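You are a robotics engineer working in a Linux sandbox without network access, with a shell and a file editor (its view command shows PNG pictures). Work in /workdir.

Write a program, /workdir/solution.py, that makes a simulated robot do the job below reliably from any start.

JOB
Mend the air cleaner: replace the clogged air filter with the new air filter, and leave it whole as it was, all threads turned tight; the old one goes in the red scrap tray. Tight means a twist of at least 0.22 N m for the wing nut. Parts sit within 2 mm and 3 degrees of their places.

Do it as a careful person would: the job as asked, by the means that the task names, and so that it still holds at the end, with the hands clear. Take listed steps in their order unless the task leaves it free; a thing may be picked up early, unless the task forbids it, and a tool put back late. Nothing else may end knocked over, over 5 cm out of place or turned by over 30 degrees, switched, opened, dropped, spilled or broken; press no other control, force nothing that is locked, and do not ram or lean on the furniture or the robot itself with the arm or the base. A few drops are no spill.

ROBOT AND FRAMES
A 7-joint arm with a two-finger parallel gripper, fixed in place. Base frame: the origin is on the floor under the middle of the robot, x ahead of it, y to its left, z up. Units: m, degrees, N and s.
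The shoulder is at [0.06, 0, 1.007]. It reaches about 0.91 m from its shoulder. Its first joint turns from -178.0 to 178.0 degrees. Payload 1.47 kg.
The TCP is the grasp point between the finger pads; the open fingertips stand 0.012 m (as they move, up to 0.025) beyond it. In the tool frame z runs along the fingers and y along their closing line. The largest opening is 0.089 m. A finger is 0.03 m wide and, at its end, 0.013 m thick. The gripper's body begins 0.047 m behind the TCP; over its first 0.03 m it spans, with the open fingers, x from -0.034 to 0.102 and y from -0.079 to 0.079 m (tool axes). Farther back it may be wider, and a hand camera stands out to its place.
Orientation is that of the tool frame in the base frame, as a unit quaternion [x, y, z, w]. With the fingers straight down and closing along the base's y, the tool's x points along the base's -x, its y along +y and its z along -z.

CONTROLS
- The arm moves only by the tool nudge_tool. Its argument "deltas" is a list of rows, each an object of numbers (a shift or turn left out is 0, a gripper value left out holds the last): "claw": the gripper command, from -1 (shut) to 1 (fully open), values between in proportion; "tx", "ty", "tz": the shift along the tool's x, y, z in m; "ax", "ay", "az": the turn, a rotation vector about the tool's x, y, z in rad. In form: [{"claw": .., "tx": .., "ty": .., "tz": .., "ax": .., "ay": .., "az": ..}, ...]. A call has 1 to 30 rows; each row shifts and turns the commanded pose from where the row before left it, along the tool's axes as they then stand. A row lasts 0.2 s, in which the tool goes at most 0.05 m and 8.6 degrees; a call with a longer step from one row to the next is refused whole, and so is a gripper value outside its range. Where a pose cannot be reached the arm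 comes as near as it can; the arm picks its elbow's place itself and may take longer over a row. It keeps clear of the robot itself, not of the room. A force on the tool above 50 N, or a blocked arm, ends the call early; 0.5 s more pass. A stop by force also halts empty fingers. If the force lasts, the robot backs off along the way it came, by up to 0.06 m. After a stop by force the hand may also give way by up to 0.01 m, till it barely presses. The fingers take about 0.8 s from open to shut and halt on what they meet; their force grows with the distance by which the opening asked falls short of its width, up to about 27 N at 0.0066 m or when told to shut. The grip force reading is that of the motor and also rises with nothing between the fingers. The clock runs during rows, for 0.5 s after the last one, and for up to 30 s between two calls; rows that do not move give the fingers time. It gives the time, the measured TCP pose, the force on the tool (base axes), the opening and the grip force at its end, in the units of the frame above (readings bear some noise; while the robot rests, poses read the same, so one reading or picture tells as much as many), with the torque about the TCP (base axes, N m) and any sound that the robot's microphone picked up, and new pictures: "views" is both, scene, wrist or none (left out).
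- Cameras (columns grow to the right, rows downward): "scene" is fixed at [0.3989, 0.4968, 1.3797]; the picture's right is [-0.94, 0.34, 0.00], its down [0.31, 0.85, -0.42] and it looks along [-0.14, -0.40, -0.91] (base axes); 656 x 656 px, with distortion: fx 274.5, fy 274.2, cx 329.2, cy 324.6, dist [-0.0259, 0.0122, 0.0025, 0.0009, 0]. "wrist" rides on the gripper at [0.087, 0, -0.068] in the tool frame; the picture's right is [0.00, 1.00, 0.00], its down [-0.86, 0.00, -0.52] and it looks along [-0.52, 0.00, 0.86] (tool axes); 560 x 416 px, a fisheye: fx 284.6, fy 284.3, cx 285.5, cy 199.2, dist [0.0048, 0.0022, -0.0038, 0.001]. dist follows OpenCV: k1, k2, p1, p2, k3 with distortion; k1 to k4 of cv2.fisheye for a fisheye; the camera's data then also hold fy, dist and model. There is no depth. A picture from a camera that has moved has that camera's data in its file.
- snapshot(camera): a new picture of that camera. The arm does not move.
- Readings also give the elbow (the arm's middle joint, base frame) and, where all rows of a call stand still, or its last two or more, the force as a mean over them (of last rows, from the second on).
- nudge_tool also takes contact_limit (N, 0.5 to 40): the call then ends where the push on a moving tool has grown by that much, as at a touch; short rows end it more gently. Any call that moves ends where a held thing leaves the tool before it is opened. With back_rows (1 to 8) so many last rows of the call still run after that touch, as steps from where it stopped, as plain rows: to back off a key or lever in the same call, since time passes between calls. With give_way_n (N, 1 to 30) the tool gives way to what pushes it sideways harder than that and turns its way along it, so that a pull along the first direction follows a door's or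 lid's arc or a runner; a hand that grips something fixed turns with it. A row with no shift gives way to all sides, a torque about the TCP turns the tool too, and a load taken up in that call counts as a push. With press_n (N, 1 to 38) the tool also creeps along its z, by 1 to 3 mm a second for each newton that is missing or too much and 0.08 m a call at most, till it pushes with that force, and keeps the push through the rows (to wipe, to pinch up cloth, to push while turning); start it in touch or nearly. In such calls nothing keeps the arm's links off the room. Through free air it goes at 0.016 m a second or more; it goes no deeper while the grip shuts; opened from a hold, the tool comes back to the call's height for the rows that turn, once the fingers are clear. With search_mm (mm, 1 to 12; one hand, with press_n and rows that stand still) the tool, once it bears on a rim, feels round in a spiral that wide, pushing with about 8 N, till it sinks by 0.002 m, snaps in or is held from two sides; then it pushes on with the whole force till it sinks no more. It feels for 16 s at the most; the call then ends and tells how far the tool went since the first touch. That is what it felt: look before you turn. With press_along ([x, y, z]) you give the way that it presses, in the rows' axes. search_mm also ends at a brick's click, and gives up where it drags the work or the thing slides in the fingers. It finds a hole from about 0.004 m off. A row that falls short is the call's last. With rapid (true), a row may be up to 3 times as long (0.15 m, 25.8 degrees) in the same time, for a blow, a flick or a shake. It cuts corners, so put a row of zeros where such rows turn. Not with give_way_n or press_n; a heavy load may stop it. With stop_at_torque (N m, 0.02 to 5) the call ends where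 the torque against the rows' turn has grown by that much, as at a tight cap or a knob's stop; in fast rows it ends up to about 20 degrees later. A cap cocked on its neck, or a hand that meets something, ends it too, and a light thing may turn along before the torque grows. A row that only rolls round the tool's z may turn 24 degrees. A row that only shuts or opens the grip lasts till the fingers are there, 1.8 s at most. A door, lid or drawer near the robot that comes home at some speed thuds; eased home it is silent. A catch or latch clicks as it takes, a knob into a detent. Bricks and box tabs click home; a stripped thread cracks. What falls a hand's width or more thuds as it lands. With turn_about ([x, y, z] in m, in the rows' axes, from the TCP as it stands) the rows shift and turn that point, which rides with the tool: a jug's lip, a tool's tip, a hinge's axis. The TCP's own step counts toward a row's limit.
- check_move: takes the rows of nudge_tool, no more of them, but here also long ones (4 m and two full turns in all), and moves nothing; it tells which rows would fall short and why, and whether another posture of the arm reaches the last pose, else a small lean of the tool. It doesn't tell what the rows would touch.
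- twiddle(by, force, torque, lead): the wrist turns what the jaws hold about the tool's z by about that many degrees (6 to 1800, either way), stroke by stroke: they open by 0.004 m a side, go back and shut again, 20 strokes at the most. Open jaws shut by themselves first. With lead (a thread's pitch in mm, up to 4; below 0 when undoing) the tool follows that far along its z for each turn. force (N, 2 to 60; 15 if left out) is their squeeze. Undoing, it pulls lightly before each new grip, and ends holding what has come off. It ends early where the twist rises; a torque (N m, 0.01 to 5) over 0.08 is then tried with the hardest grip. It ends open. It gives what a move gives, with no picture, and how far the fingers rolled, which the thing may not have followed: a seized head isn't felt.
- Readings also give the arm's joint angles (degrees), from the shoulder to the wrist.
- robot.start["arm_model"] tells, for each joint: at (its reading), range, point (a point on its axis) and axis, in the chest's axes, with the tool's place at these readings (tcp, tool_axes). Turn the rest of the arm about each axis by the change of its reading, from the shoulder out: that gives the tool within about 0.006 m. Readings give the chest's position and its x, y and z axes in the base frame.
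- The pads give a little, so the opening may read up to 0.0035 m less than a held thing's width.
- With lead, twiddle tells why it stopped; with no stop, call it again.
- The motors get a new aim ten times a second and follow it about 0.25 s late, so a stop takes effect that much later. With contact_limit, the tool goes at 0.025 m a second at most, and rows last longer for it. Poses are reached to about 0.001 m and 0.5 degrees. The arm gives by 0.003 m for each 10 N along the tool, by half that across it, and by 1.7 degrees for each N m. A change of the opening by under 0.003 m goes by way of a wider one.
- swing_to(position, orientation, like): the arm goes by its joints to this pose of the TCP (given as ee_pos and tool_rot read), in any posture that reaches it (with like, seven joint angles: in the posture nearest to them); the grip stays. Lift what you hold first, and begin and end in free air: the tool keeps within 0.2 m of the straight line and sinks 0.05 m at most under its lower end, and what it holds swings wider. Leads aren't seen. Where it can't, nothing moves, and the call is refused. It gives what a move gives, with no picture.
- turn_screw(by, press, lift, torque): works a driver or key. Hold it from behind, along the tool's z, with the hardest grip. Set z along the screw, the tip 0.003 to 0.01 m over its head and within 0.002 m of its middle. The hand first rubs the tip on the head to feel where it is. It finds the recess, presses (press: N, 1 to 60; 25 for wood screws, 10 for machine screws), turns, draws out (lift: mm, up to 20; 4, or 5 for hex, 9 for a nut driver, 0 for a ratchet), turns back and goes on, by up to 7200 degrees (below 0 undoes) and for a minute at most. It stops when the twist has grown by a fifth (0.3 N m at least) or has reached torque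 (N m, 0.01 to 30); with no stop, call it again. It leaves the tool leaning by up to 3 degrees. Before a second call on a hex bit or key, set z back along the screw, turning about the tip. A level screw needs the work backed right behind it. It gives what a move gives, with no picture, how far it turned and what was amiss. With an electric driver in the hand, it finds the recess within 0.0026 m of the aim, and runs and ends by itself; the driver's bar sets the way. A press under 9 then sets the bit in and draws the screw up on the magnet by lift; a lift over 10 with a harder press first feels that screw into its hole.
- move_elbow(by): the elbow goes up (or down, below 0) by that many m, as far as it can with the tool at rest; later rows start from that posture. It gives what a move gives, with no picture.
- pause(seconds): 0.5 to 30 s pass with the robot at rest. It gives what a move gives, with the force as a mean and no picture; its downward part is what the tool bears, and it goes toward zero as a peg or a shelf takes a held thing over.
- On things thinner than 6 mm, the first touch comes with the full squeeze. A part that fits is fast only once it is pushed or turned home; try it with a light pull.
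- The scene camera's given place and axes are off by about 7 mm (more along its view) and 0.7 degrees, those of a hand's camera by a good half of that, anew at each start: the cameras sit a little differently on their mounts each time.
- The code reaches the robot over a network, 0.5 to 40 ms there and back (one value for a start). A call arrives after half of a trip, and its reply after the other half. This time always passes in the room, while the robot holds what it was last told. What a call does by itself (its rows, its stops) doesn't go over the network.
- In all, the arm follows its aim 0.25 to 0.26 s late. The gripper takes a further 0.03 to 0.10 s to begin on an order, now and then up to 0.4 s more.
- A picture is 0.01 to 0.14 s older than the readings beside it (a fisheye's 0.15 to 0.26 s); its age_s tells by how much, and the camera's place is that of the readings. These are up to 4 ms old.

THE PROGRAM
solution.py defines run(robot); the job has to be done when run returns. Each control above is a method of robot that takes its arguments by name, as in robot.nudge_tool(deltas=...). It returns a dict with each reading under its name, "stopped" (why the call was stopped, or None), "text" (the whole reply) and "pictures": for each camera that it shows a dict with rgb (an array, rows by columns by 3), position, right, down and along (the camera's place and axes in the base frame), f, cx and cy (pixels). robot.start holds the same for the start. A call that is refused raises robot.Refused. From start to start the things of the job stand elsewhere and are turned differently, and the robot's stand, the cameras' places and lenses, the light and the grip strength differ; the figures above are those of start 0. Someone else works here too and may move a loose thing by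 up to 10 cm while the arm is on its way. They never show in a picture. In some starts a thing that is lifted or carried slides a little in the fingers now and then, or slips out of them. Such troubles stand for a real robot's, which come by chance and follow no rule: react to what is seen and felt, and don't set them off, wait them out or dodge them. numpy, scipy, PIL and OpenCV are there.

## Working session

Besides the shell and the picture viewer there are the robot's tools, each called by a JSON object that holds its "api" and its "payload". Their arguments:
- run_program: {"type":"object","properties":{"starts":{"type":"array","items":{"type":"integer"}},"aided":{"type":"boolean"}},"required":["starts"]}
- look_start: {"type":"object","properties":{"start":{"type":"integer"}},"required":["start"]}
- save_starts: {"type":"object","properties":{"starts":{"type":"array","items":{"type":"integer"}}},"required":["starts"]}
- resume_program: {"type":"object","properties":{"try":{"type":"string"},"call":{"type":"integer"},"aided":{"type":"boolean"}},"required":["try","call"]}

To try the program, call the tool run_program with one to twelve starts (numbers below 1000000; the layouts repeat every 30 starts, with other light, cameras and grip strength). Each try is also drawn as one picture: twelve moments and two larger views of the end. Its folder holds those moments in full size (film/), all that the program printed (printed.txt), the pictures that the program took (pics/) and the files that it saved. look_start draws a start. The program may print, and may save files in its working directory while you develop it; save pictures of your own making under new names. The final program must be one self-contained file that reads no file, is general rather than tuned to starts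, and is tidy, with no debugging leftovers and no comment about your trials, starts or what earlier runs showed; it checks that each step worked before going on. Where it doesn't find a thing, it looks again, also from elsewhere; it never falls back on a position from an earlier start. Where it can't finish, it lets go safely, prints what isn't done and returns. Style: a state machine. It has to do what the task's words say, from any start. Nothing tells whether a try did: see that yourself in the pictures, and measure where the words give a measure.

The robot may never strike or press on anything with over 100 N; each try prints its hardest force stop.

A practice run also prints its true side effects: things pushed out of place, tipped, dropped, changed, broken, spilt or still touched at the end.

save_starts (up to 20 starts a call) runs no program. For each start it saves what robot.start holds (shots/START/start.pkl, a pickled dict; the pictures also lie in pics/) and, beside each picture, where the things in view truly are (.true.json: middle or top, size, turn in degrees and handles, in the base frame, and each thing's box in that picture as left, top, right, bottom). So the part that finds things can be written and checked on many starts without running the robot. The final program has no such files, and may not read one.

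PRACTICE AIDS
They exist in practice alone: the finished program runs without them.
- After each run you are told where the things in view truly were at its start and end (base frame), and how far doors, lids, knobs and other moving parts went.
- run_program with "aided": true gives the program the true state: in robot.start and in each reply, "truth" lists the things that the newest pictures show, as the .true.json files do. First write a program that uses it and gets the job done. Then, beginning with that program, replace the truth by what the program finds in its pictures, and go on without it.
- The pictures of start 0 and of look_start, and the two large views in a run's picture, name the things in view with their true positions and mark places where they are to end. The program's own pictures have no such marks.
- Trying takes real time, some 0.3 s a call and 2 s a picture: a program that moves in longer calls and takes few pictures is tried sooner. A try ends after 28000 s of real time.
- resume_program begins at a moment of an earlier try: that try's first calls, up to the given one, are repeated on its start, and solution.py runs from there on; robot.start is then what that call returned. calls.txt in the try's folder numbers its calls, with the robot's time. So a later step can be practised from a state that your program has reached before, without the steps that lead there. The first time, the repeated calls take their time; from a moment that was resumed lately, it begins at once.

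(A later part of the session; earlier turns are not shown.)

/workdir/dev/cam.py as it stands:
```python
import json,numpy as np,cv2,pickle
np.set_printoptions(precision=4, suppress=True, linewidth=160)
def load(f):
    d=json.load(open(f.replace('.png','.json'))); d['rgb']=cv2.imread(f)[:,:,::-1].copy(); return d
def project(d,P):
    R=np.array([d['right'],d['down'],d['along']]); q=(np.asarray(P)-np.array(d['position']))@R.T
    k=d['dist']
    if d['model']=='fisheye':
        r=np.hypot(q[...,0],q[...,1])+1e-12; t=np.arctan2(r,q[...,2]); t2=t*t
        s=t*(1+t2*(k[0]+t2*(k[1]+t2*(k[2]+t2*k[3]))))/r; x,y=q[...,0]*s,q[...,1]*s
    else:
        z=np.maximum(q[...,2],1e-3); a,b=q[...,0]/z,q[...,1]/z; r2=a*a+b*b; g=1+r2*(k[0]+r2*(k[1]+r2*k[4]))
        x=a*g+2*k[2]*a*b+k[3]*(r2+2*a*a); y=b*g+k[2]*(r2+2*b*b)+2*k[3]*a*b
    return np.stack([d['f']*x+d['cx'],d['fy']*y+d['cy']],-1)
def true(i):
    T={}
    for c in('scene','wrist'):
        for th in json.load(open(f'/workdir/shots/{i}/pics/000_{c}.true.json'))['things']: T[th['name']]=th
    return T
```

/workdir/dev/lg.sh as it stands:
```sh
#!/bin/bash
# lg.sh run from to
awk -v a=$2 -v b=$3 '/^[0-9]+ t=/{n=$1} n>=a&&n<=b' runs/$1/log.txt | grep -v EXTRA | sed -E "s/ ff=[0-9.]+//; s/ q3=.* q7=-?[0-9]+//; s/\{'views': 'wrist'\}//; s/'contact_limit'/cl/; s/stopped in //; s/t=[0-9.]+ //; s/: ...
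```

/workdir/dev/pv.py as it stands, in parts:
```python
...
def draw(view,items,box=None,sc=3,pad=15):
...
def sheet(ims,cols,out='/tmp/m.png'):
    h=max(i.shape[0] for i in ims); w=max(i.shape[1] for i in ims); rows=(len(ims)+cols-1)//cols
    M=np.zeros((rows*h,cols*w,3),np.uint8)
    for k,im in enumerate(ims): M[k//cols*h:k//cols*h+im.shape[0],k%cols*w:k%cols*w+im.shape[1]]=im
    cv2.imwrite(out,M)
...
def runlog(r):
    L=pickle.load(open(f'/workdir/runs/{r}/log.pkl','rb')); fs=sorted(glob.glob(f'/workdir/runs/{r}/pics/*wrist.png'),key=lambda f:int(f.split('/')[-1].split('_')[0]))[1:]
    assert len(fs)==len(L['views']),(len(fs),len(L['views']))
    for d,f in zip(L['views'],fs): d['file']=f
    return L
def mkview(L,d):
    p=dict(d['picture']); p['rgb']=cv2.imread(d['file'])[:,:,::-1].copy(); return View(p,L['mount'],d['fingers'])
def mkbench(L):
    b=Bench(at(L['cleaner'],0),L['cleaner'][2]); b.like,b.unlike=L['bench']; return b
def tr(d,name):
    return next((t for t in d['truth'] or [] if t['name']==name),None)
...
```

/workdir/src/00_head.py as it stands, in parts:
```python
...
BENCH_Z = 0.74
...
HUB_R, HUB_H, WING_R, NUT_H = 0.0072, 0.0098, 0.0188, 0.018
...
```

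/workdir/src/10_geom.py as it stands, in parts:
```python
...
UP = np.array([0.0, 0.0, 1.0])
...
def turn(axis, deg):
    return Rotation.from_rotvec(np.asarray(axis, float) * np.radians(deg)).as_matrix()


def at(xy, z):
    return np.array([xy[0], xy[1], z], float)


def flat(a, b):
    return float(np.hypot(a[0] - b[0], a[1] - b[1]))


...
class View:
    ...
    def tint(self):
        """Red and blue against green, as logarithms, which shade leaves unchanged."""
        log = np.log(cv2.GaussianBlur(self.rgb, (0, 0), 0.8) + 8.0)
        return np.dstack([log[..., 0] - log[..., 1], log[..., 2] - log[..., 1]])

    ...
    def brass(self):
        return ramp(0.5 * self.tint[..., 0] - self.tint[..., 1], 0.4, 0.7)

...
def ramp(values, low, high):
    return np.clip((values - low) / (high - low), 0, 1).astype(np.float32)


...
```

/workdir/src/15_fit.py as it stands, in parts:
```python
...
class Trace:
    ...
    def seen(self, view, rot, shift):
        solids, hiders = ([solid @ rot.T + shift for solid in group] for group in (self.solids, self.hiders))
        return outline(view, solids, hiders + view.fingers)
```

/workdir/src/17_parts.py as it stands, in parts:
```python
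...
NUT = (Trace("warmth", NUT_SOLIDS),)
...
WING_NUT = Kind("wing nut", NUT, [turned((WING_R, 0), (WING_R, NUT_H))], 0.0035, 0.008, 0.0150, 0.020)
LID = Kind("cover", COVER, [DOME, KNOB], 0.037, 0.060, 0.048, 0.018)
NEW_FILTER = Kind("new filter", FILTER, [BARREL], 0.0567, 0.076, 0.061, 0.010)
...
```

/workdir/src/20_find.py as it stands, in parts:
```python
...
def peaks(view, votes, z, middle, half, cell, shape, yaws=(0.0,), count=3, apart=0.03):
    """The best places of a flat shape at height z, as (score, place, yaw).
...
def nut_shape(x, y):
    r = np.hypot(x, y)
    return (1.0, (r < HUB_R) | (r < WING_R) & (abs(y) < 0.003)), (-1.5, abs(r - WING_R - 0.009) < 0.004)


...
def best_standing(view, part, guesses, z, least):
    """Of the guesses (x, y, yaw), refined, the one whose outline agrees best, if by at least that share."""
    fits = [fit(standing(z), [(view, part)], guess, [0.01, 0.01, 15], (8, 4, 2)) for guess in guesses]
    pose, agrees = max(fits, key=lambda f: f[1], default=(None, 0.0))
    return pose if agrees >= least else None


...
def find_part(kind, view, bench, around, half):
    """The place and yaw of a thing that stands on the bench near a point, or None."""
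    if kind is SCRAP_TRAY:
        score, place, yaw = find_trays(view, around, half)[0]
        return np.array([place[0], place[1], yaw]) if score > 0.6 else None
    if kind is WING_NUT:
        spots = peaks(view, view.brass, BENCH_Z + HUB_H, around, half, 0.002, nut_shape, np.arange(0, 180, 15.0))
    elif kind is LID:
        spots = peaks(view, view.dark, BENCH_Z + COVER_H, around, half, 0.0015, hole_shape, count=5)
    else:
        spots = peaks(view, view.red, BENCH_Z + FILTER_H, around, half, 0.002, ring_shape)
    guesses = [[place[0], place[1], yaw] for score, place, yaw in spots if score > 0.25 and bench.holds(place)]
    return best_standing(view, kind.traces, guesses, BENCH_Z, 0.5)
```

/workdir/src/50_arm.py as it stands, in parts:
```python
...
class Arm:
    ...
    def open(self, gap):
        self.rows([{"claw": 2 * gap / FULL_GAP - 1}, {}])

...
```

{"api": "run_program", "payload": {"starts": [32,36,39,33], "aided": true}}

```text
start 32: the program ran to its end; ended at 718 s after 410 calls; force stops 0; side effects: none; picture: runs/014_start32/film.png
truly, at the start (base frame, m): new air filter middle [0.069, 0.569, 0.775], turned -143.0 degrees; air cleaner cover middle [0.251, 0.506, 0.814], turned -45.0 degrees; wing nut middle [0.251, 0.506, 0.851], turned -45.0 degrees; scrap top [0.391, 0.327, 0.744], turned -46.0 degrees
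truly, at the end (base frame, m): air cleaner cover middle [0.251, 0.506, 0.814], turned -45.0 degrees; wing nut middle [0.251, 0.506, 0.851], turned -25.0 degrees; clogged air filter middle [0.395, 0.328, 0.779], turned -46.0 degrees; scrap top [0.391, 0.327, 0.744], turned -46.0 degrees; air cleaner leaflet middle [0.406, 0.64, 0.873], turned -43.0 degrees; red scrap tray middle [0.391, 0.327, 0.756], turned -46.0 degrees; short socket wrench middle [0.021, 0.827, 0.807], turned 45.0 degrees; oil plunger middle [-0.052, 0.717, 0.756], turned -45.0 degrees; rotor screw middle [-0.079, 0.744, 0.755], turned -45.0 degrees
The air cleaner is mended.

start 36: the program ran to its end; ended at 852 s after 478 calls; force stops 0; side effects: none; picture: runs/014_start36/film.png
truly, at the start (base frame, m): new air filter middle [0.769, 0.02, 0.775], turned 178.0 degrees; air cleaner cover middle [0.704, 0.166, 0.814], turned 135.0 degrees; wing nut middle [0.704, 0.166, 0.851], turned 135.0 degrees; scrap top [0.583, 0.284, 0.744], turned 122.0 degrees; air cleaner leaflet middle [0.562, -0.017, 0.873], turned 135.0 degrees
truly, at the end (base frame, m): air cleaner cover middle [0.703, 0.166, 0.814], turned 135.0 degrees; wing nut middle [0.704, 0.166, 0.851], turned -79.0 degrees; clogged air filter middle [0.579, 0.279, 0.779], turned 135.0 degrees; air cleaner leaflet middle [0.562, -0.017, 0.873], turned 135.0 degrees; red scrap tray middle [0.583, 0.284, 0.756], turned 122.0 degrees; oil plunger middle [1.007, -0.045, 0.756], turned 135.0 degrees
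start_nut: the wing nut does not stay in place
start_nut: the wing nut does not take the thread
The air cleaner is mended.

start 39: the program ran to its end; ended at 492 s after 272 calls; force stops 0; side effects: none; picture: runs/014_start39/film.png
truly, at the start (base frame, m): new air filter middle [0.71, -0.389, 0.775], turned -12.0 degrees; air cleaner cover middle [0.615, -0.23, 0.814], turned 90.0 degrees; wing nut middle [0.615, -0.23, 0.851], turned 90.0 degrees; scrap top [0.622, -0.03, 0.744], turned 108.0 degrees; air cleaner leaflet middle [0.388, -0.243, 0.873], turned 88.0 degrees; red scrap tray middle [0.622, -0.03, 0.756], turned 108.0 degrees
truly, at the end (base frame, m): air cleaner cover middle [0.616, -0.23, 0.815], turned 90.0 degrees; wing nut middle [0.725, -0.182, 0.749], turned -165.0 degrees; clogged air filter middle [0.629, -0.025, 0.779], turned 90.0 degrees; scrap top [0.622, -0.03, 0.744], turned 108.0 degrees; red scrap tray middle [0.622, -0.03, 0.756], turned 108.0 degrees; air cleaner leaflet middle [0.388, -0.243, 0.873], turned 88.0 degrees
start_nut: the hand cannot get at a place for the wing nut
start_nut: the hand cannot get at a place for the wing nut
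start_nut: the hand cannot get at a place for the wing nut
start_nut: the hand cannot get at a place for the wing nut
Not done: stopped at the step 'start_nut'.

start 33: the program ran to its end; ended at 422 s after 236 calls; force stops 0; side effects: none; picture: runs/014_start33/film.png
truly, at the start (base frame, m): new air filter middle [0.373, 0.597, 0.775], turned 151.0 degrees; air cleaner cover middle [0.23, 0.615, 0.814], turned 180.0 degrees; wing nut middle [0.23, 0.615, 0.851], turned 180.0 degrees; scrap top [0.03, 0.621, 0.744], turned 168.0 degrees; air cleaner leaflet middle [0.23, 0.374, 0.873], turned 180.0 degrees; red scrap tray middle [0.03, 0.621, 0.756], turned 168.0 degrees
truly, at the end (base frame, m): new air filter middle [0.23, 0.615, 0.789], turned 151.0 degrees; air cleaner cover middle [0.491, 0.703, 0.768], turned -178.0 degrees; clogged air filter middle [0.036, 0.614, 0.779], turned 180.0 degrees; scrap top [0.03, 0.621, 0.744], turned 168.0 degrees; oil plunger middle [0.594, 0.68, 0.756], turned 180.0 degrees; short socket wrench middle [0.62, 0.55, 0.807], turned -90.0 degrees; rotor screw middle [0.632, 0.68, 0.755], turned 180.0 degrees; rotor screw middle [0.668, 0.68, 0.755], turned 180.0 degrees; rotor screw middle [0.704, 0.68, 0.755], turned 180.0 degrees; air cleaner leaflet middle [0.23, 0.374, 0.873], turned 180.0 degrees; red scrap tray middle [0.03, 0.621, 0.756], turned 168.0 degrees
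park_nut: the wing nut does not come free
putting down: the wing nut does not come free
park_nut: stopped in row 9: the held thing left the tool; the commanded pose is now the measured one
fit_cover: stopped in row 2: the held thing left the tool; the commanded pose is now the measured one
fit_cover: the hand cannot get at a place for the cover
fit_cover: the hand cannot get at a place for the cover
fit_cover: the hand cannot get at a place for the cover
Not done: stopped at the step 'fit_cover'.
```

```bash
cd /workdir; f=runs/014_start33/log.txt; n=$(grep -m1 " park_nut" $f | cut -d' ' -f1); dev/lg.sh 014_start33 $((n-8)) $((n+16)) 170 | grep -v "^   fit"; echo ....; n=$(grep " fit_cover.*left the tool" $f | head -1| cut -d' ' -f1); dev/lg.sh 014_start33 $((n-6)) $((n+7)) 170
```

```text
70 nut_is_caught/weight pause {'seconds': 0.5} p=[229.9 615.1 880.5] az=164.5 L=0.2 gap=3.1 F=[-2.4 0.5 -3.7]  
71 nut_is_caught 1  p=[229.9 615.0 880.5] az=164.4 L=0.2 gap=3.7 F=[-1.4 -1.2 0.6]  
72 next_stroke/open 2  p=[230.3 615.1 880.5] az=164.8 L=0.2 gap=50.5 F=[-0.2 -0.0 -0.1]  
73 next_stroke/roll 9  p=[231.3 615.2 880.6] az=-15.5 L=-0.1 gap=50.5 F=[0.2 0.6 -0.5]  
74 next_stroke/regrip/shut 3  p=[231.0 614.8 881.3] az=-15.5 L=-0.1 gap=3.3 F=[-0.4 -0.9 1.3]  
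75 roll 10  p=[229.3 615.1 881.7] az=164.9 L=-0.1 gap=3.6 F=[-0.8 -0.9 4.0]  
76 nut_is_caught 2  p=[229.3 615.1 881.7] az=164.8 L=-0.0 gap=3.1 F=[-1.3 -0.1 -0.8]  
77 nut_is_caught/weight pause {'seconds': 0.5} p=[229.4 615.1 881.7] az=164.7 L=-0.0 gap=3.5 F=[-2.2 -0.4 -1.3]  
78 lift/feel 4 {cl: 10.0} p=[229.3 615.0 881.7] az=164.8 L=0.0 gap=3.3 F=[-3.6 -1.0 -1.8] STOP row 3
79 lift/feel 4 {cl: 10.0} p=[229.3 615.0 881.7] az=164.8 L=0.1 gap=3.3 F=[-2.7 -1.2 -1.6] STOP row 4
80 open 2  p=[231.6 614.9 882.5] az=164.6 L=-0.1 gap=18.2 F=[-0.8 0.2 -0.2]  
81 rise/go 5  p=[230.4 614.8 911.5] az=164.6 L=-0.4 gap=18.2 F=[0.1 0.0 -0.3]  
82 rise/go 3  p=[229.6 616.1 940.2] az=164.6 L=-0.1 gap=18.2 F=[0.1 -0.3 0.6]  
83 nut_on_stud/travel/feel 6 {cl: 5.0} p=[232.3 613.9 914.6] az=164.6 L=-0.1 gap=18.2 F=[0.0 -0.3 0.6]  
84 nut_on_stud/open 2  p=[232.4 613.9 914.6] az=164.6 L=-0.1 gap=50.4 F=[0.1 0.1 0.1]  
85 nut_on_stud/look 1  p=[232.4 613.9 914.7] az=164.6 L=-0.1 gap=50.4 F=[0.3 -0.1 0.0]  
   TRUE air cleaner cover [230 615 815] yaw 180.0 tilt 0
   TRUE wing nut [230 615 856] yaw 165.0 tilt 0
86 pinch_nut/nut_on_stud/look 1  p=[232.4 613.9 914.7] az=164.6 L=-0.1 gap=50.4 F=[-0.1 0.2 -0.0]  
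87 pinch_nut/go 26  p=[229.1 616.0 915.6] az=-14.9 L=-0.3 gap=50.4 F=[-0.3 0.2 -0.1]  
88 pinch_nut/open 2  p=[229.4 616.2 915.8] az=-14.9 L=-0.3 gap=8.9 F=[0.2 -0.0 -0.2]  
89 pinch_nut/settle/go 3  p=[231.0 614.8 893.0] az=-14.9 L=0.1 gap=8.9 F=[-0.0 0.2 0.2]  
90 pinch_nut/feel 16 {cl: 2.0} p=[231.5 614.5 881.1] az=-14.8 L=-0.2 gap=8.9 F=[-0.8 0.6 1.3] STOP row 13
91 pinch_nut/regrip/settle 3  p=[230.4 615.5 882.1] az=-14.9 L=-0.2 gap=8.9 F=[-0.2 -0.1 0.2]  
92 pinch_nut/regrip/shut 3  p=[230.2 615.0 881.8] az=-14.9 L=-0.1 gap=3.2 F=[-0.3 -1.6 0.5]  
93 roll 9  p=[230.2 615.1 882.3] az=164.6 L=0.2 gap=3.2 F=[-2.4 -1.8 0.5]  
94 nut_is_caught 2  p=[230.2 615.0 882.3] az=164.5 L=0.2 gap=3.2 F=[-2.2 1.6 -5.4]  
....
215 pick/grasp/feel 8 {cl: 3.0} p=[409.6 689.6 809.1] az=60.2 L=19.8 gap=59.8 F=[-0.2 -1.0 0.9]  
216 pick/grasp/settle 3  p=[408.6 688.4 810.2] az=60.2 L=19.8 gap=60.1 F=[0.0 0.1 -0.2]  
217 pick/grasp/shut 3  p=[408.6 688.4 810.2] az=60.2 L=19.9 gap=37.3 F=[-0.1 -0.2 0.0]  
218 pick/grasp/look 1  p=[408.6 688.4 810.2] az=60.2 L=19.9 gap=37.3 F=[-0.3 -0.1 0.2]  
   HELD air cleaner cover [-8.2 0.3 41.9] yaw 180.0 tilt 0
   fit grasp/sight_hold [-0.0162, 0.0007, 0.0669, 19.2158] 0.8
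219 pick/lift/feel 4 {cl: 10.0} p=[408.8 687.5 825.0] az=60.2 L=19.8 gap=37.3 F=[0.1 1.3 -1.6]  
220 pick/lift/rise/go 5  p=[409.0 689.1 855.4] az=60.4 L=19.8 gap=7.7 F=[-0.1 0.0 -0.3]  
221 pick/lift/rise/go 5  p=[409.1 691.3 872.2] az=60.2 L=20.5 gap=0.0 F=[0.3 -0.7 2.9] STOP row 2: the held thing left the tool; the commanded pose is now the measured on
222 open 2  p=[407.5 688.2 863.6] az=60.2 L=19.6 gap=14.8 F=[0.1 0.3 0.3]  
223 rise/go 5  p=[406.8 688.1 892.6] az=60.3 L=19.6 gap=14.8 F=[-0.3 -0.1 0.1]  
224 rise/go 4  p=[407.4 687.6 941.3] az=60.3 L=19.7 gap=14.8 F=[0.1 -0.1 -0.0]  
225 pick/locate/view_from/travel/go 4  p=[413.5 698.3 949.3] az=60.1 L=30.1 gap=14.8 F=[-0.3 0.3 0.3]  
226 pick/locate/view_from/look 1  p=[413.4 698.3 949.5] az=60.2 L=30.0 gap=14.8 F=[0.1 -0.1 0.4]  
   TRUE air cleaner cover [419 688 768] yaw 179.0 tilt 0
   fit find_part/best_standing [0.4195, 0.6879, -6.9895] 0.76
   fit find_part/best_standing [0.6132, 0.5581, -21.0694] 0.32
227 pick/travel/go 4  p=[415.5 683.1 940.7] az=59.8 L=19.8 gap=14.8 F=[-0.1 -0.3 -0.3]  
228 pick/travel/feel 5 {cl: 5.0} p=[416.7 683.3 919.6] az=59.8 L=20.1 gap=14.8 F=[-0.5 -0.6 0.1]  
```

View /workdir/runs/014_start33/film.png

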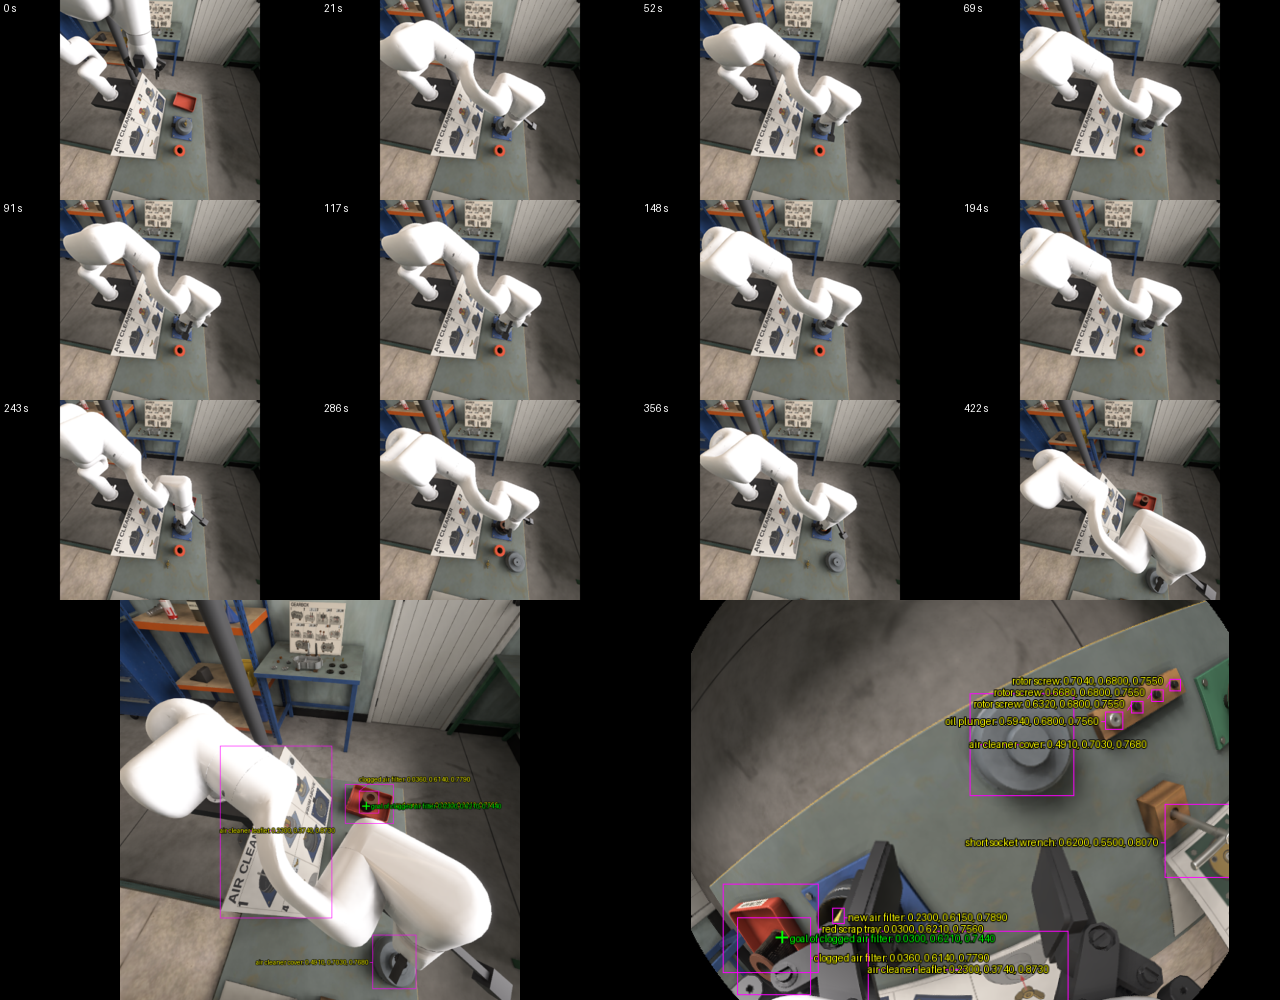

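```bash
cd /workdir; f=runs/014_start33/log.txt; n=$(grep " park_nut.*left the tool" $f | head -1| cut -d' ' -f1); dev/lg.sh 014_start33 $((n-5)) $((n+9)) 150 | grep -v "^   fit"; echo; for s in 32 33 36 39; do echo == $s; grep -h "HELD\|HEARD" runs/014_start$s/log.txt | sed -E 's/ t=.*(HEARD)/ \1/; s/ yaw [-0-9.]+//; s/   HELD //; s/air cleaner //; s/ air filter//; s/wing //' | uniq | tr '\n' ';' | cut -c1-1500; echo; done
```

```text
112 lift/rise/go 3  p=[231.1 614.6 940.6] az=164.8 L=0.1 gap=3.3 F=[0.5 -0.0 -0.3]  
113 lift/check_hold/look 1  p=[231.1 614.5 940.4] az=164.8 L=0.1 gap=3.3 F=[-0.1 0.2 0.1]  
   HELD wing nut [0.2 0.4 25.4] yaw -15.0 tilt 0
114 park/carry/travel/go 24  p=[230.5 615.0 940.1] az=0.1 L=0.3 gap=3.3 F=[0.3 -0.1 -0.3]  
115 park/carry/travel/go 10  p=[449.8 544.4 937.9] az=0.1 L=-0.3 gap=3.3 F=[0.1 -0.3 0.2]  
116 park/carry/check_hold/look 1  p=[449.9 544.4 937.8] az=0.1 L=-0.3 gap=3.3 F=[0.0 -0.2 -0.1]  
   HELD wing nut [-0.7 -0.5 25.8] yaw -180.0 tilt 0
117 park/set_down/travel/feel 28 {cl: 5.0} p=[451.3 544.4 905.0] az=0.1 L=-0.2 gap=0.0 F=[-0.3 0.2 0.1] STOP row 9: the held thing left the tool; the 
118 open 2  p=[451.2 544.0 905.0] az=0.1 L=-0.2 gap=15.0 F=[0.2 0.1 -0.2]  
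119 rise/go 4  p=[451.1 542.9 939.5] az=0.1 L=-0.3 gap=15.0 F=[-0.4 0.3 -0.0]  
120 nut_on_stud/travel/go 10  p=[230.3 615.7 939.6] az=0.1 L=0.3 gap=15.0 F=[-0.3 -0.0 -0.1]  
121 nut_on_stud/travel/feel 5 {cl: 5.0} p=[231.4 617.0 914.6] az=0.1 L=-0.3 gap=15.0 F=[0.3 -0.3 -0.6]  
122 nut_on_stud/open 2  p=[231.4 617.0 914.6] az=0.1 L=-0.3 gap=50.1 F=[0.0 0.2 -0.0]  
123 nut_on_stud/look 1  p=[231.4 617.0 914.6] az=0.1 L=-0.3 gap=50.1 F=[-0.3 -0.2 -0.1]  
   TRUE wing nut [451 545 749] yaw -180.0 tilt 0
124 locate/view_from/travel/rise/go 3  p=[231.4 615.8 940.9] az=0.1 L=-0.3 gap=50.1 F=[-0.2 0.2 0.4]  
125 locate/view_from/travel/go 11  p=[230.2 615.8 939.9] az=59.9 L=5.1 gap=50.1 F=[-0.1 0.3 -0.3]  
126 locate/view_from/travel/go 10  p=[452.7 546.2 948.3] az=59.9 L=4.7 gap=50.1 F=[0.4 -0.0 0.2]  

== 32
nut [0.4 -0.5 26.1] tilt 0;nut [-0.3 0.0 26.6] tilt 0;nut [-0.1 -0.5 26.6] tilt 0;cover [-0.8 0.3 38.6] tilt 0;cover [-0.0 -0.1 39.0] tilt 0;cover [-0.5 0.5 38.7] tilt 1;cover [-0.6 0.3 38.6] tilt 0;clogged [0.5 0.2 36.1] tilt 0;clogged [0.5 0.1 36.5] tilt 1;clogged [0.7 -0.4 36.2] tilt 2;clogged [0.2 -0.1 37.2] tilt 2;new [0.8 0.1 49.6] tilt 1;new [0.5 -0.7 49.5] tilt 3;new [-0.1 -0.1 49.3] tilt 1;new [0.6 -0.0 49.4] tilt 0;cover [-0.2 -0.3 39.5] tilt 0;cover [0.2 -0.6 39.3] tilt 0;cover [0.4 0.1 39.2] tilt 0;cover [0.8 -0.1 39.2] tilt 0;nut [-0.5 -0.3 25.1] tilt 0;nut [-0.4 0.5 25.1] tilt 0;nut [-0.7 0.4 25.6] tilt 0;

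== 33
nut [0.2 0.4 25.4] tilt 0;nut [-0.7 -0.5 25.8] tilt 0;117 HEARD thud;cover [-8.5 -0.1 41.7] tilt 0;cover [-9.1 -0.2 41.4] tilt 0;cover [-8.6 -0.2 41.5] tilt 0;cover [-8.8 -0.2 42.1] tilt 0;clogged [-0.4 0.5 36.0] tilt 0;clogged [-0.7 -0.3 36.2] tilt 0;clogged [-0.9 0.0 35.8] tilt 1;clogged [-0.4 -0.1 35.8] tilt 0;new [-0.2 -0.6 36.6] tilt 0;new [0.4 -0.1 36.5] tilt 0;new [-0.3 -0.2 36.6] tilt 0;new [-0.4 0.4 36.2] tilt 0;cover [-8.2 0.3 41.9] tilt 0;

== 36
nut [0.2 -0.5 25.5] tilt 0;nut [0.1 -0.1 28.4] tilt 0;nut [-0.1 -0.1 28.6] tilt 0;cover [-11.6 0.3 41.9] tilt 0;cover [-11.4 0.1 41.8] tilt 0;cover [-11.4 -0.2 41.3] tilt 0;clogged [-0.4 -0.6 36.6] tilt 0;clogged [-0.5 -0.1 36.2] tilt 1;clogged [-0.4 -0.5 36.5] tilt 1;clogged [-0.7 -0.1 36.7] tilt 1;new [-2.2 -0.3 46.8] tilt 0;new [-1.7 0.2 46.8] tilt 0;new [-2.5 0.1 47.2] tilt 0;new [-2.0 -0.3 47.3] tilt 0;cover [-11.4 0.2 42.6] tilt 0;cover [-11.6 0.2 42.6] tilt 0;cover [-11.6 0.3 43.0] tilt 0;cover [-11.6 -0.0 42.5] tilt 0;nut [1.2 0.3 26.2] tilt 1;nut [0.5 0.1 27.8] tilt 0;nut [1.0 0.3 27.9] tilt 0;nut [0.3 0.1 27.1] tilt 0;nut [1.0 0.1 29.2] tilt 0;nut [1.1 -0.1 28.8] tilt 0;nut [0.7 0.4 29.3] tilt 0;nut [-0.6 -0.5 26.3] tilt 0;nut [-0.2 0.1 26.4] tilt 0;nut [-0.9 -0.0 27.1] tilt 1;

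== 39
nut [-0.9 0.5 26.3] tilt 0;nut [-0.9 -0.1 25.7] tilt 0;nut [-0.6 0.3 25.8] tilt 0;cover [-0.1 -0.1 37.7] tilt 0;cover [-0.4 0.4 38.2] tilt 0;cover [-0.5 -0.3 38.5] tilt 1;cover [-0.9 0.1 38.2] tilt 0;clogged [-0.3 0.3 36.1] tilt 0;clogged [-0.2 0.4 36.2] tilt 0;clogged [0.1 -0.2 36.3] tilt 0;clogged [-0.5 -0.6 36.5] tilt 0;new [-7.8 0.3 39.4] tilt 0;new [-7.3 0.2 39.1] tilt 0;new [-7.9 -0.3 39.5] tilt 0;new [-8.0 0.4 39.3] tilt 0;cover [-0.0 -0.2 37.8] tilt 0;cover [-0.8 0.1 38.4] tilt 0;cover [-1.0 0.1 38.2] tilt 0;cover [-0.6 0.1 38.4] tilt 0;cover [-0.2 -0.2 38.0] tilt 0;
```

```bash
cd /workdir; awk '/^[0-9]+ t=/{n=$1; st=$3} /TRUE wing nut|HELD wing nut/{print n, st, $0}' runs/014_start36/log.txt | sed 's/start_nut\///' | cut -c1-130 | head -30; grep -A3 "start_nut/pick/look" runs/014_start36/log.txt | grep -v TRUE | sed -E 's/ t=[0-9.]+//; s/\{.views.: .wrist.\}//; s/gap.*//' | cut -c1-110 | grep -v "travel\|^--" | head -40; awk '/^[0-9]+ t=/{n=$1; st=$3} /TRUE wing nut/{print n, st, $0}' runs/014_start39/log.txt | cut -c1-130
```

```text
4 survey/look    TRUE wing nut [704 166 851] yaw 135.0 tilt 0
104 park_nut/lift/check_hold/look    HELD wing nut [0.2 -0.5 25.5] yaw -75.0 tilt 0
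107 park_nut/park/carry/check_hold/look    HELD wing nut [0.1 -0.1 28.4] yaw -135.0 tilt 0
109 park_nut/park/set_down/check_hold/look    HELD wing nut [-0.1 -0.1 28.6] yaw -135.0 tilt 0
117 remove_cover/on_cleaner/view_from/look    TRUE wing nut [563 407 749] yaw -135.0 tilt 0
264 pick/grasp/look    HELD wing nut [1.2 0.3 26.2] yaw -135.0 tilt 1
268 pick/lift/check_hold/look    HELD wing nut [0.5 0.1 27.8] yaw -135.0 tilt 0
272 carry/check_hold/look    HELD wing nut [1.0 0.3 27.9] yaw -26.0 tilt 0
274 check_hold/look    HELD wing nut [0.3 0.1 27.1] yaw -25.0 tilt 0
300 let_go/lift/check_hold/look    HELD wing nut [1.0 0.1 29.2] yaw -26.0 tilt 0
303 let_go/park/carry/check_hold/look    HELD wing nut [1.1 -0.1 28.8] yaw -135.0 tilt 0
305 let_go/park/set_down/check_hold/look    HELD wing nut [0.7 0.4 29.3] yaw -135.0 tilt 0
312 pick/look    TRUE wing nut [563 408 749] yaw -135.0 tilt 0
349 pick/lift/check_hold/look    HELD wing nut [-0.6 -0.5 26.3] yaw -135.0 tilt 0
353 carry/check_hold/look    HELD wing nut [-0.2 0.1 26.4] yaw -25.0 tilt 0
355 check_hold/look    HELD wing nut [-0.9 -0.0 27.1] yaw -25.0 tilt 1
368 tighten/pinch_nut/nut_on_stud/look    TRUE wing nut [704 166 856] yaw 54.0 tilt 0
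477 inspect/nut_on_stud/look    TRUE wing nut [704 166 851] yaw -79.0 tilt 0
218 start_nut/pick/look 1  p=[560.6 406.6 885.3] az=45.0 L=0.0 
   fit find_part/best_standing [0.5632, 0.4071, 44.1851] 0.9
   fit find_part/best_standing [0.4894, 0.2881, 30.3679] 0.58
220 start_nut/pick/look 1  p=[563.7 407.3 819.4] az=44.0 L=0.0 
222 start_nut/pick/locate/view_from/look 1  p=[565.6 407.0 948.0] az=45.0 L=-0.1 
   fit find_part/best_standing [0.6087, 0.2114, 40.6961] 0.38
224 start_nut/pick/look 1  p=[562.3 407.8 887.5] az=45.0 L=-0.1 
   fit find_part/best_standing [0.5635, 0.407, 45.3376] 0.88
   fit find_part/best_standing [0.4898, 0.2882, 29.0745] 0.53
226 start_nut/pick/look 1  p=[562.8 406.5 819.6] az=45.4 L=0.0 
228 start_nut/pick/locate/view_from/look 1  p=[563.2 407.1 948.8] az=45.4 L=0.0 
   fit find_part/best_standing [0.6103, 0.2125, 40.7374] 0.41
230 start_nut/pick/look 1  p=[563.6 407.3 887.4] az=44.0 L=0.1 
   fit find_part/best_standing [0.5634, 0.4069, 45.2012] 0.86
   fit find_part/best_standing [0.4899, 0.2879, 27.5919] 0.5
232 start_nut/pick/look 1  p=[564.0 407.5 818.9] az=45.0 L=-0.0 
234 start_nut/pick/locate/view_from/look 1  p=[563.3 407.1 949.6] az=45.0 L=-0.0 
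   fit find_part/best_standing [0.6099, 0.2124, 38.7486] 0.35
236 start_nut/pick/look 1  p=[562.8 405.7 885.0] az=45.5 L=-0.0 
   fit find_part/best_standing [0.5634, 0.4069, 45.349] 0.88
   fit find_part/best_standing [0.491, 0.2892, 27.1836] 0.46
238 start_nut/pick/look 1  p=[564.5 407.4 820.7] az=45.5 L=0.3 
240 start_nut/pick/locate/view_from/look 1  p=[564.1 407.1 950.7] az=45.0 L=-0.3 
   fit find_part/best_standing [0.609, 0.2121, 40.3537] 0.35
242 start_nut/pick/look 1  p=[563.3 407.5 884.9] az=45.0 L=-0.0 
   fit find_part/best_standing [0.5635, 0.4068, 45.5362] 0.82
   fit find_part/best_standing [0.4897, 0.2874, 29.6849] 0.53
244 start_nut/pick/look 1  p=[563.3 406.6 818.9] az=45.6 L=0.1 
246 start_nut/pick/locate/view_from/look 1  p=[564.1 408.1 950.1] az=44.6 L=-0.0 
   fit find_part/best_standing [0.6089, 0.2117, 38.4848] 0.32
248 start_nut/pick/look 1  p=[562.6 406.3 884.7] az=45.6 L=-0.0 
   fit find_part/best_standing [0.5634, 0.4072, 44.6299] 0.81
   fit find_part/best_standing [0.4898, 0.2882, 28.5637] 0.46
250 start_nut/pick/look 1  p=[564.3 407.1 820.8] az=45.0 L=-0.1 
252 start_nut/pick/locate/view_from/look 1  p=[561.7 405.3 949.2] az=44.6 L=0.1 
   fit find_part/best_standing [0.61, 0.2128, 39.5554] 0.39
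255 start_nut/pick/look 1  p=[564.6 408.6 884.8] az=45.6 L=-0.3 
   fit find_part/best_standing [0.5634, 0.4069, 44.8726] 0.76
   fit find_part/best_standing [0.4886, 0.2871, 32.2357] 0.43
257 start_nut/pick/look 1  p=[563.7 407.6 821.4] az=45.1 L=0.1 
4 survey/look    TRUE wing nut [615 -230 851] yaw 90.0 tilt 0
123 remove_cover/on_cleaner/view_from/look    TRUE wing nut [725 -182 749] yaw -165.0 tilt 0
```

```bash
cd /workdir; dev/lg.sh 014_start39 258 266 140; grep -B3 -A3 "park_nut/park/carry/check_hold" runs/014_start39/log.txt | grep "^[0-9]" | cut -c1-130; cat > /tmp/t13.py <<'E'
exec(open('/workdir/dev/pv.py').read())
L=runlog('014_start36'); b=mkbench(L); ims=[]
for d in L['views']:
    if d['call'] in(218,220):
        v=mkview(L,d); print(d['gap'],peaks(v, v.brass, BENCH_Z + HUB_H, (.563,.407), .15, 0.002, nut_shape, np.arange(0, 180, 15.0)))
        ims.append(draw(v,[(np.array([[.4894,.2881,.75]]),(0,0,255))],box=(0,0,560,416),sc=1)); ims.append(cv2.cvtColor((v.brass*255).astype(np.uint8),8))
sheet(ims,2)
E
python3 /tmp/t13.py
```

```text
258 pick/travel/feel 11 {cl: 5.0} p=[706.4 -55.4 886.4] az=79.6 L=0.3 gap=60.3 F=[0.6 -0.8 0.1]  
259 pick/look 1  p=[706.3 -55.5 886.6] az=79.6 L=0.3 gap=60.3 F=[0.2 -0.0 0.3]  
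   fit find_part/best_standing [0.725, -0.1837, 14.6378] 1.0
260 pick/travel/rise/go 5  p=[707.6 -54.1 916.3] az=79.6 L=-0.0 gap=60.3 F=[0.2 -0.1 0.3]  
261 pick/travel/rise/go 3  p=[707.7 -54.0 940.7] az=79.6 L=0.4 gap=60.3 F=[-0.2 -0.1 0.4]  
262 pick/travel/go 9  p=[614.1 -230.6 941.0] az=79.5 L=0.3 gap=60.3 F=[-0.1 -0.3 -0.0]  
263 pick/travel/go 11  p=[615.7 -231.5 939.6] az=14.7 L=-0.2 gap=60.3 F=[-0.3 0.1 0.2]  
264 pick/travel/go 6  p=[719.1 -182.6 940.2] az=14.7 L=0.3 gap=60.3 F=[0.3 -0.1 0.3]  
265 pick/travel/feel 12 {cl: 5.0} p=[725.4 -183.3 885.0] az=14.7 L=-0.1 gap=60.3 F=[0.0 0.4 -0.8]  
266 pick/look 1  p=[725.3 -183.3 885.3] az=14.7 L=-0.1 gap=60.3 F=[-0.1 0.0 -0.1]  
   fit find_part/best_standing [0.7757, -0.1, 103.0839] 0.32
   fit find_part/best_standing [0.7712, -0.1887, 89.7465] 0.5
   fit find_part/best_standing [0.7715, -0.1585, 89.5617] 0.48
111 t=195.2 park_nut/park/carry/travel/go 10  p=[616.1 -230.3 940.5] az=15.2 L=-0.0 gap=3.0 ff=25.5 F=[0.1 0.1 -0.1] Tz=-0.01 q3=-
112 t=196.9 park_nut/park/carry/travel/go 6  p=[720.9 -179.7 939.6] az=15.1 L=0.2 gap=3.0 ff=24.9 F=[-0.0 0.1 0.4] Tz=0.04 q3=0 q7
113 t=197.7 park_nut/park/carry/check_hold/look 1 {'views': 'wrist'} p=[720.8 -179.8 939.7] az=15.1 L=0.2 gap=3.0 ff=26.0 F=[-0.2 
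114 t=204.1 park_nut/park/set_down/travel/feel 28 {'contact_limit': 5.0} p=[723.2 -181.6 800.3] az=15.1 L=-0.1 gap=3.0 ff=25.7 F=[
0.0593 [(0.670536994934082, array([0.665, 0.263, 0.74 ]), 15.0), (0.5503886938095093, array([0.565, 0.409, 0.74 ]), 30.0), (0.506266713142395, array([0.491, 0.277, 0.74 ]), 15.0)]
0.0593 [(0.7042975425720215, array([0.527, 0.313, 0.74 ]), 45.0), (0.6147726774215698, array([0.605, 0.363, 0.74 ]), 30.0), (0.6132981777191162, array([0.665, 0.263, 0.74 ]), 15.0)]
```

View /tmp/m.png

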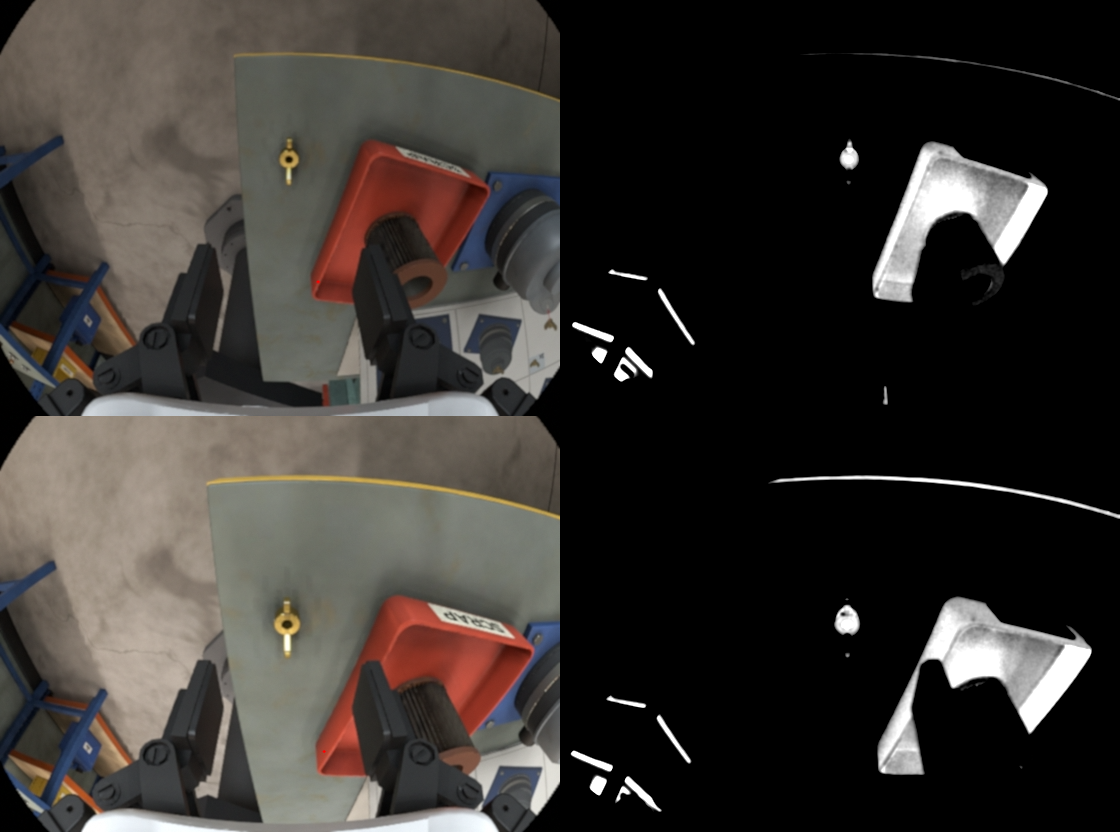

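```bash
cd /workdir; python3 - <<'E'
def sub(f,a,b,n=1):
    s=open(f).read(); assert a in s,(f,a); open(f,'w').write(s.replace(a,b,n))
sub('src/10_geom.py','''        return ramp(0.5 * self.tint[..., 0] - self.tint[..., 1], 0.4, 0.7)''','''        return ramp(-self.tint[..., 1], 0.27, 0.5) * ramp(-self.tint[..., 0], -0.55, -0.4)''')
sub('src/20_find.py','''    return (1.0, (r < HUB_R) | (r < WING_R) & (abs(y) < 0.003)), (-1.5, abs(r - WING_R - 0.009) < 0.004)''',
'''    wings = (r < WING_R) & (abs(y) < 0.003)
    return (0.8, r < HUB_R), (0.3, wings), (-1.0, (r > HUB_R + 0.005) & (r < WING_R) & (abs(y) > 0.006)), (-2.0, abs(r - WING_R - 0.009) < 0.004)''')
sub('src/20_find.py','nut_shape, np.arange(0, 180, 15.0))','nut_shape, np.arange(0, 180, 15.0), 4)')
sub('src/20_find.py','''    return best_standing(view, kind.traces, guesses, BENCH_Z, 0.5)''','''    return best_standing(view, kind.traces, guesses, BENCH_Z, 0.6)''')
E
cat > /tmp/t14.py <<'E'
exec(open('/workdir/dev/pv.py').read())
K={'nut':(WING_NUT,'wing nut'),'lid':(LID,'air cleaner cover'),'new':(NEW_FILTER,'new air filter')}
kind,name=K[sys.argv[1]]
Q=[]
_f=fit
def fit(*a):
    x,q=_f(*a); Q.append((x,q)); return x,q
for r in sys.argv[2:]:
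    L=runlog(r); b=mkbench(L); out=[]; seen=set()
    for d in L['views'][1:]:
        t=tr(d,name)
        if not t or t['foot_top_z'][0]>0.741 or t['tilt']>2 or flat(t['centre'],d['pos'])>0.22 or 'check_hold' in d['where'] or 'grasp' in d['where']: continue
        key=tuple(np.round(d['pos']*100))
        if key in seen: continue
        seen.add(key)
        v=mkview(L,d); Q.clear(); p=find_part(kind,v,b,t['centre'],0.2)
        good=max([q for x,q in Q if flat(x,t['centre'])<.004],default=0); bad=max([q for x,q in Q if flat(x,t['centre'])>.004],default=0)
        out.append(f"{d['call']}:{flat(t['centre'],d['pos'])*100:.0f}cm {good:.2f}/{bad:.2f}"+(f" e{flat(p,t['centre'])*1e3:.1f}" if p is not None else ' MISS'))
    print(r[-2:],' | '.join(out))
E
python3 /tmp/t14.py nut 014_start3{2,3,6,9} 012_start{32,36,39,42}
```

```text
32 119:12cm 0.79/0.00 e1.0 | 162:11cm 0.75/0.00 e0.5 | 248:10cm 0.98/0.00 e0.9 | 255:0cm 0.84/0.00 e0.3 | 264:0cm 0.97/0.00 e0.1
33 128:0cm 0.89/0.30 e0.7 | 181:9cm 0.91/0.21 e1.4 | 183:9cm 0.96/0.24 e1.6 | 209:15cm 0.00/0.34 MISS | 211:15cm 0.00/0.38 MISS | 226:16cm 0.00/0.29 MISS | 229:14cm 0.93/0.34 e2.2 | 231:14cm 0.00/0.24 MISS
36 218:0cm 0.88/0.00 e0.2 | 220:0cm 0.77/0.23 e0.4 | 222:0cm 0.96/0.00 e0.3 | 228:0cm 0.93/0.00 e0.6 | 236:0cm 0.86/0.00 e0.4 | 317:14cm 0.00/0.36 MISS | 319:14cm 0.88/0.00 e1.5
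39 123:12cm 0.75/0.00 e1.7 | 170:21cm 0.85/0.22 e3.5 | 172:21cm 0.00/0.18 MISS | 235:0cm 0.80/0.42 e0.6 | 241:0cm 1.00/0.57 e0.9 | 243:20cm 0.82/0.00 e2.7 | 259:13cm 0.98/0.00 e1.7 | 266:0cm 0.91/0.38 e0.6
32 157:21cm 0.80/1.00 e204.5 | 185:10cm 0.90/0.21 e0.7 | 187:10cm 0.87/0.24 e0.6 | 189:10cm 0.96/0.25 e0.8 | 221:8cm 0.92/0.45 e1.1 | 227:8cm 0.53/0.36 MISS | 230:9cm 0.56/0.40 MISS | 233:21cm 0.78/0.29 e0.8 | 236:2cm 0.89/0.31 e0.8
36 
39 145:12cm 0.80/0.00 e1.6 | 173:21cm 0.82/0.11 e3.3 | 175:21cm 0.00/0.00 MISS
42 156:18cm 0.86/0.07 e1.1 | 182:16cm 0.00/0.20 MISS | 184:16cm 0.00/0.32 MISS | 215:10cm 0.78/0.00 e1.5 | 217:10cm 0.74/0.23 e1.7 | 246:0cm 0.71/0.00 e0.7 | 248:0cm 0.82/0.22 e0.6
```

```bash
cd /workdir; cat > /tmp/t15.py <<'E'
exec(open('/workdir/dev/pv.py').read())
L=runlog('012_start32'); b=mkbench(L)
d=[d for d in L['views'] if d['call']==157][0]; v=mkview(L,d); t=tr(d,'wing nut')
p=find_part(WING_NUT,v,b,t['centre'],0.2); print(p,t['centre'],d['pos'],len(NUT[0].seen(v,turn(UP,p[2]),at(p,BENCH_Z))[0]),len(NUT[0].seen(v,turn(UP,t['yaw']),at(t['centre'],BENCH_Z))[0]))
E
python3 /tmp/t15.py; python3 /tmp/t14.py lid 014_start3{2,3,6,9}; python3 /tmp/t14.py new 014_start3{2,3,6,9}
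```

```text
[ -0.0739   0.7461 149.9651] [0.112, 0.661, 0.749] [0.2513 0.5055 0.97  ] 7 45
32 145:15cm 0.77/0.21 e1.8 | 173:12cm 0.73/0.27 e0.9 | 176:12cm 0.59/0.28 MISS | 206:0cm 0.72/0.13 e0.6 | 208:0cm 0.48/0.16 MISS | 214:0cm 0.79/0.31 e0.8 | 219:0cm 0.75/0.13 e0.7
33 156:20cm 0.76/0.25 e3.4 | 181:11cm 0.85/0.16 e1.6 | 183:10cm 0.77/0.21 e1.6 | 209:1cm 0.78/0.28 e1.2 | 211:1cm 0.61/0.10 e1.2 | 226:1cm 0.75/0.31 e0.5 | 229:1cm 0.75/0.23 e0.7 | 231:8cm 0.61/0.21 e2.1
36 140:16cm 0.77/0.17 e2.0 | 162:12cm 0.72/0.31 e1.0 | 164:12cm 0.69/0.19 e0.8 | 189:1cm 0.77/0.23 e0.1 | 191:1cm 0.70/0.13 e0.1
39 144:15cm 0.75/0.15 e2.4 | 170:10cm 0.71/0.17 e1.4 | 172:10cm 0.00/0.14 MISS | 198:0cm 0.76/0.20 e0.8 | 203:0cm 0.64/0.21 e0.5
32 6:19cm 0.86/0.00 e1.7 | 8:19cm 0.81/0.00 e3.7 | 10:19cm 0.00/0.99 e4.3 | 16:19cm 0.00/0.00 MISS | 18:19cm 0.00/0.00 MISS | 119:19cm 0.98/0.00 e1.9 | 173:0cm 0.98/0.00 e0.5 | 176:0cm 0.83/0.00 e0.6
33 6:14cm 1.00/0.00 e2.0 | 8:14cm 0.93/0.00 e2.0 | 10:14cm 0.00/0.00 MISS | 18:14cm 1.00/0.00 e3.3 | 85:14cm 0.96/0.00 e3.7 | 123:14cm 0.00/0.00 MISS | 128:9cm 0.89/0.00 e1.0 | 131:14cm 0.98/0.00 e2.8 | 181:0cm 0.97/0.00 e0.6 | 183:0cm 0.96/0.16 e0.2
36 6:16cm 0.97/0.00 e1.5 | 8:16cm 0.97/0.00 e1.7 | 10:16cm 0.00/0.25 MISS | 18:16cm 0.99/0.00 e2.0 | 117:16cm 0.93/0.11 e1.8 | 162:0cm 0.97/0.00 e0.4 | 164:0cm 0.93/0.11 e0.3
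39 6:18cm 1.00/0.00 e2.8 | 8:18cm 0.94/0.00 e2.8 | 10:19cm 1.00/0.00 e3.0 | 18:19cm 0.00/0.00 MISS | 123:18cm 0.00/0.00 MISS | 170:0cm 0.99/0.00 e0.1 | 172:0cm 0.98/0.00 e0.4
```

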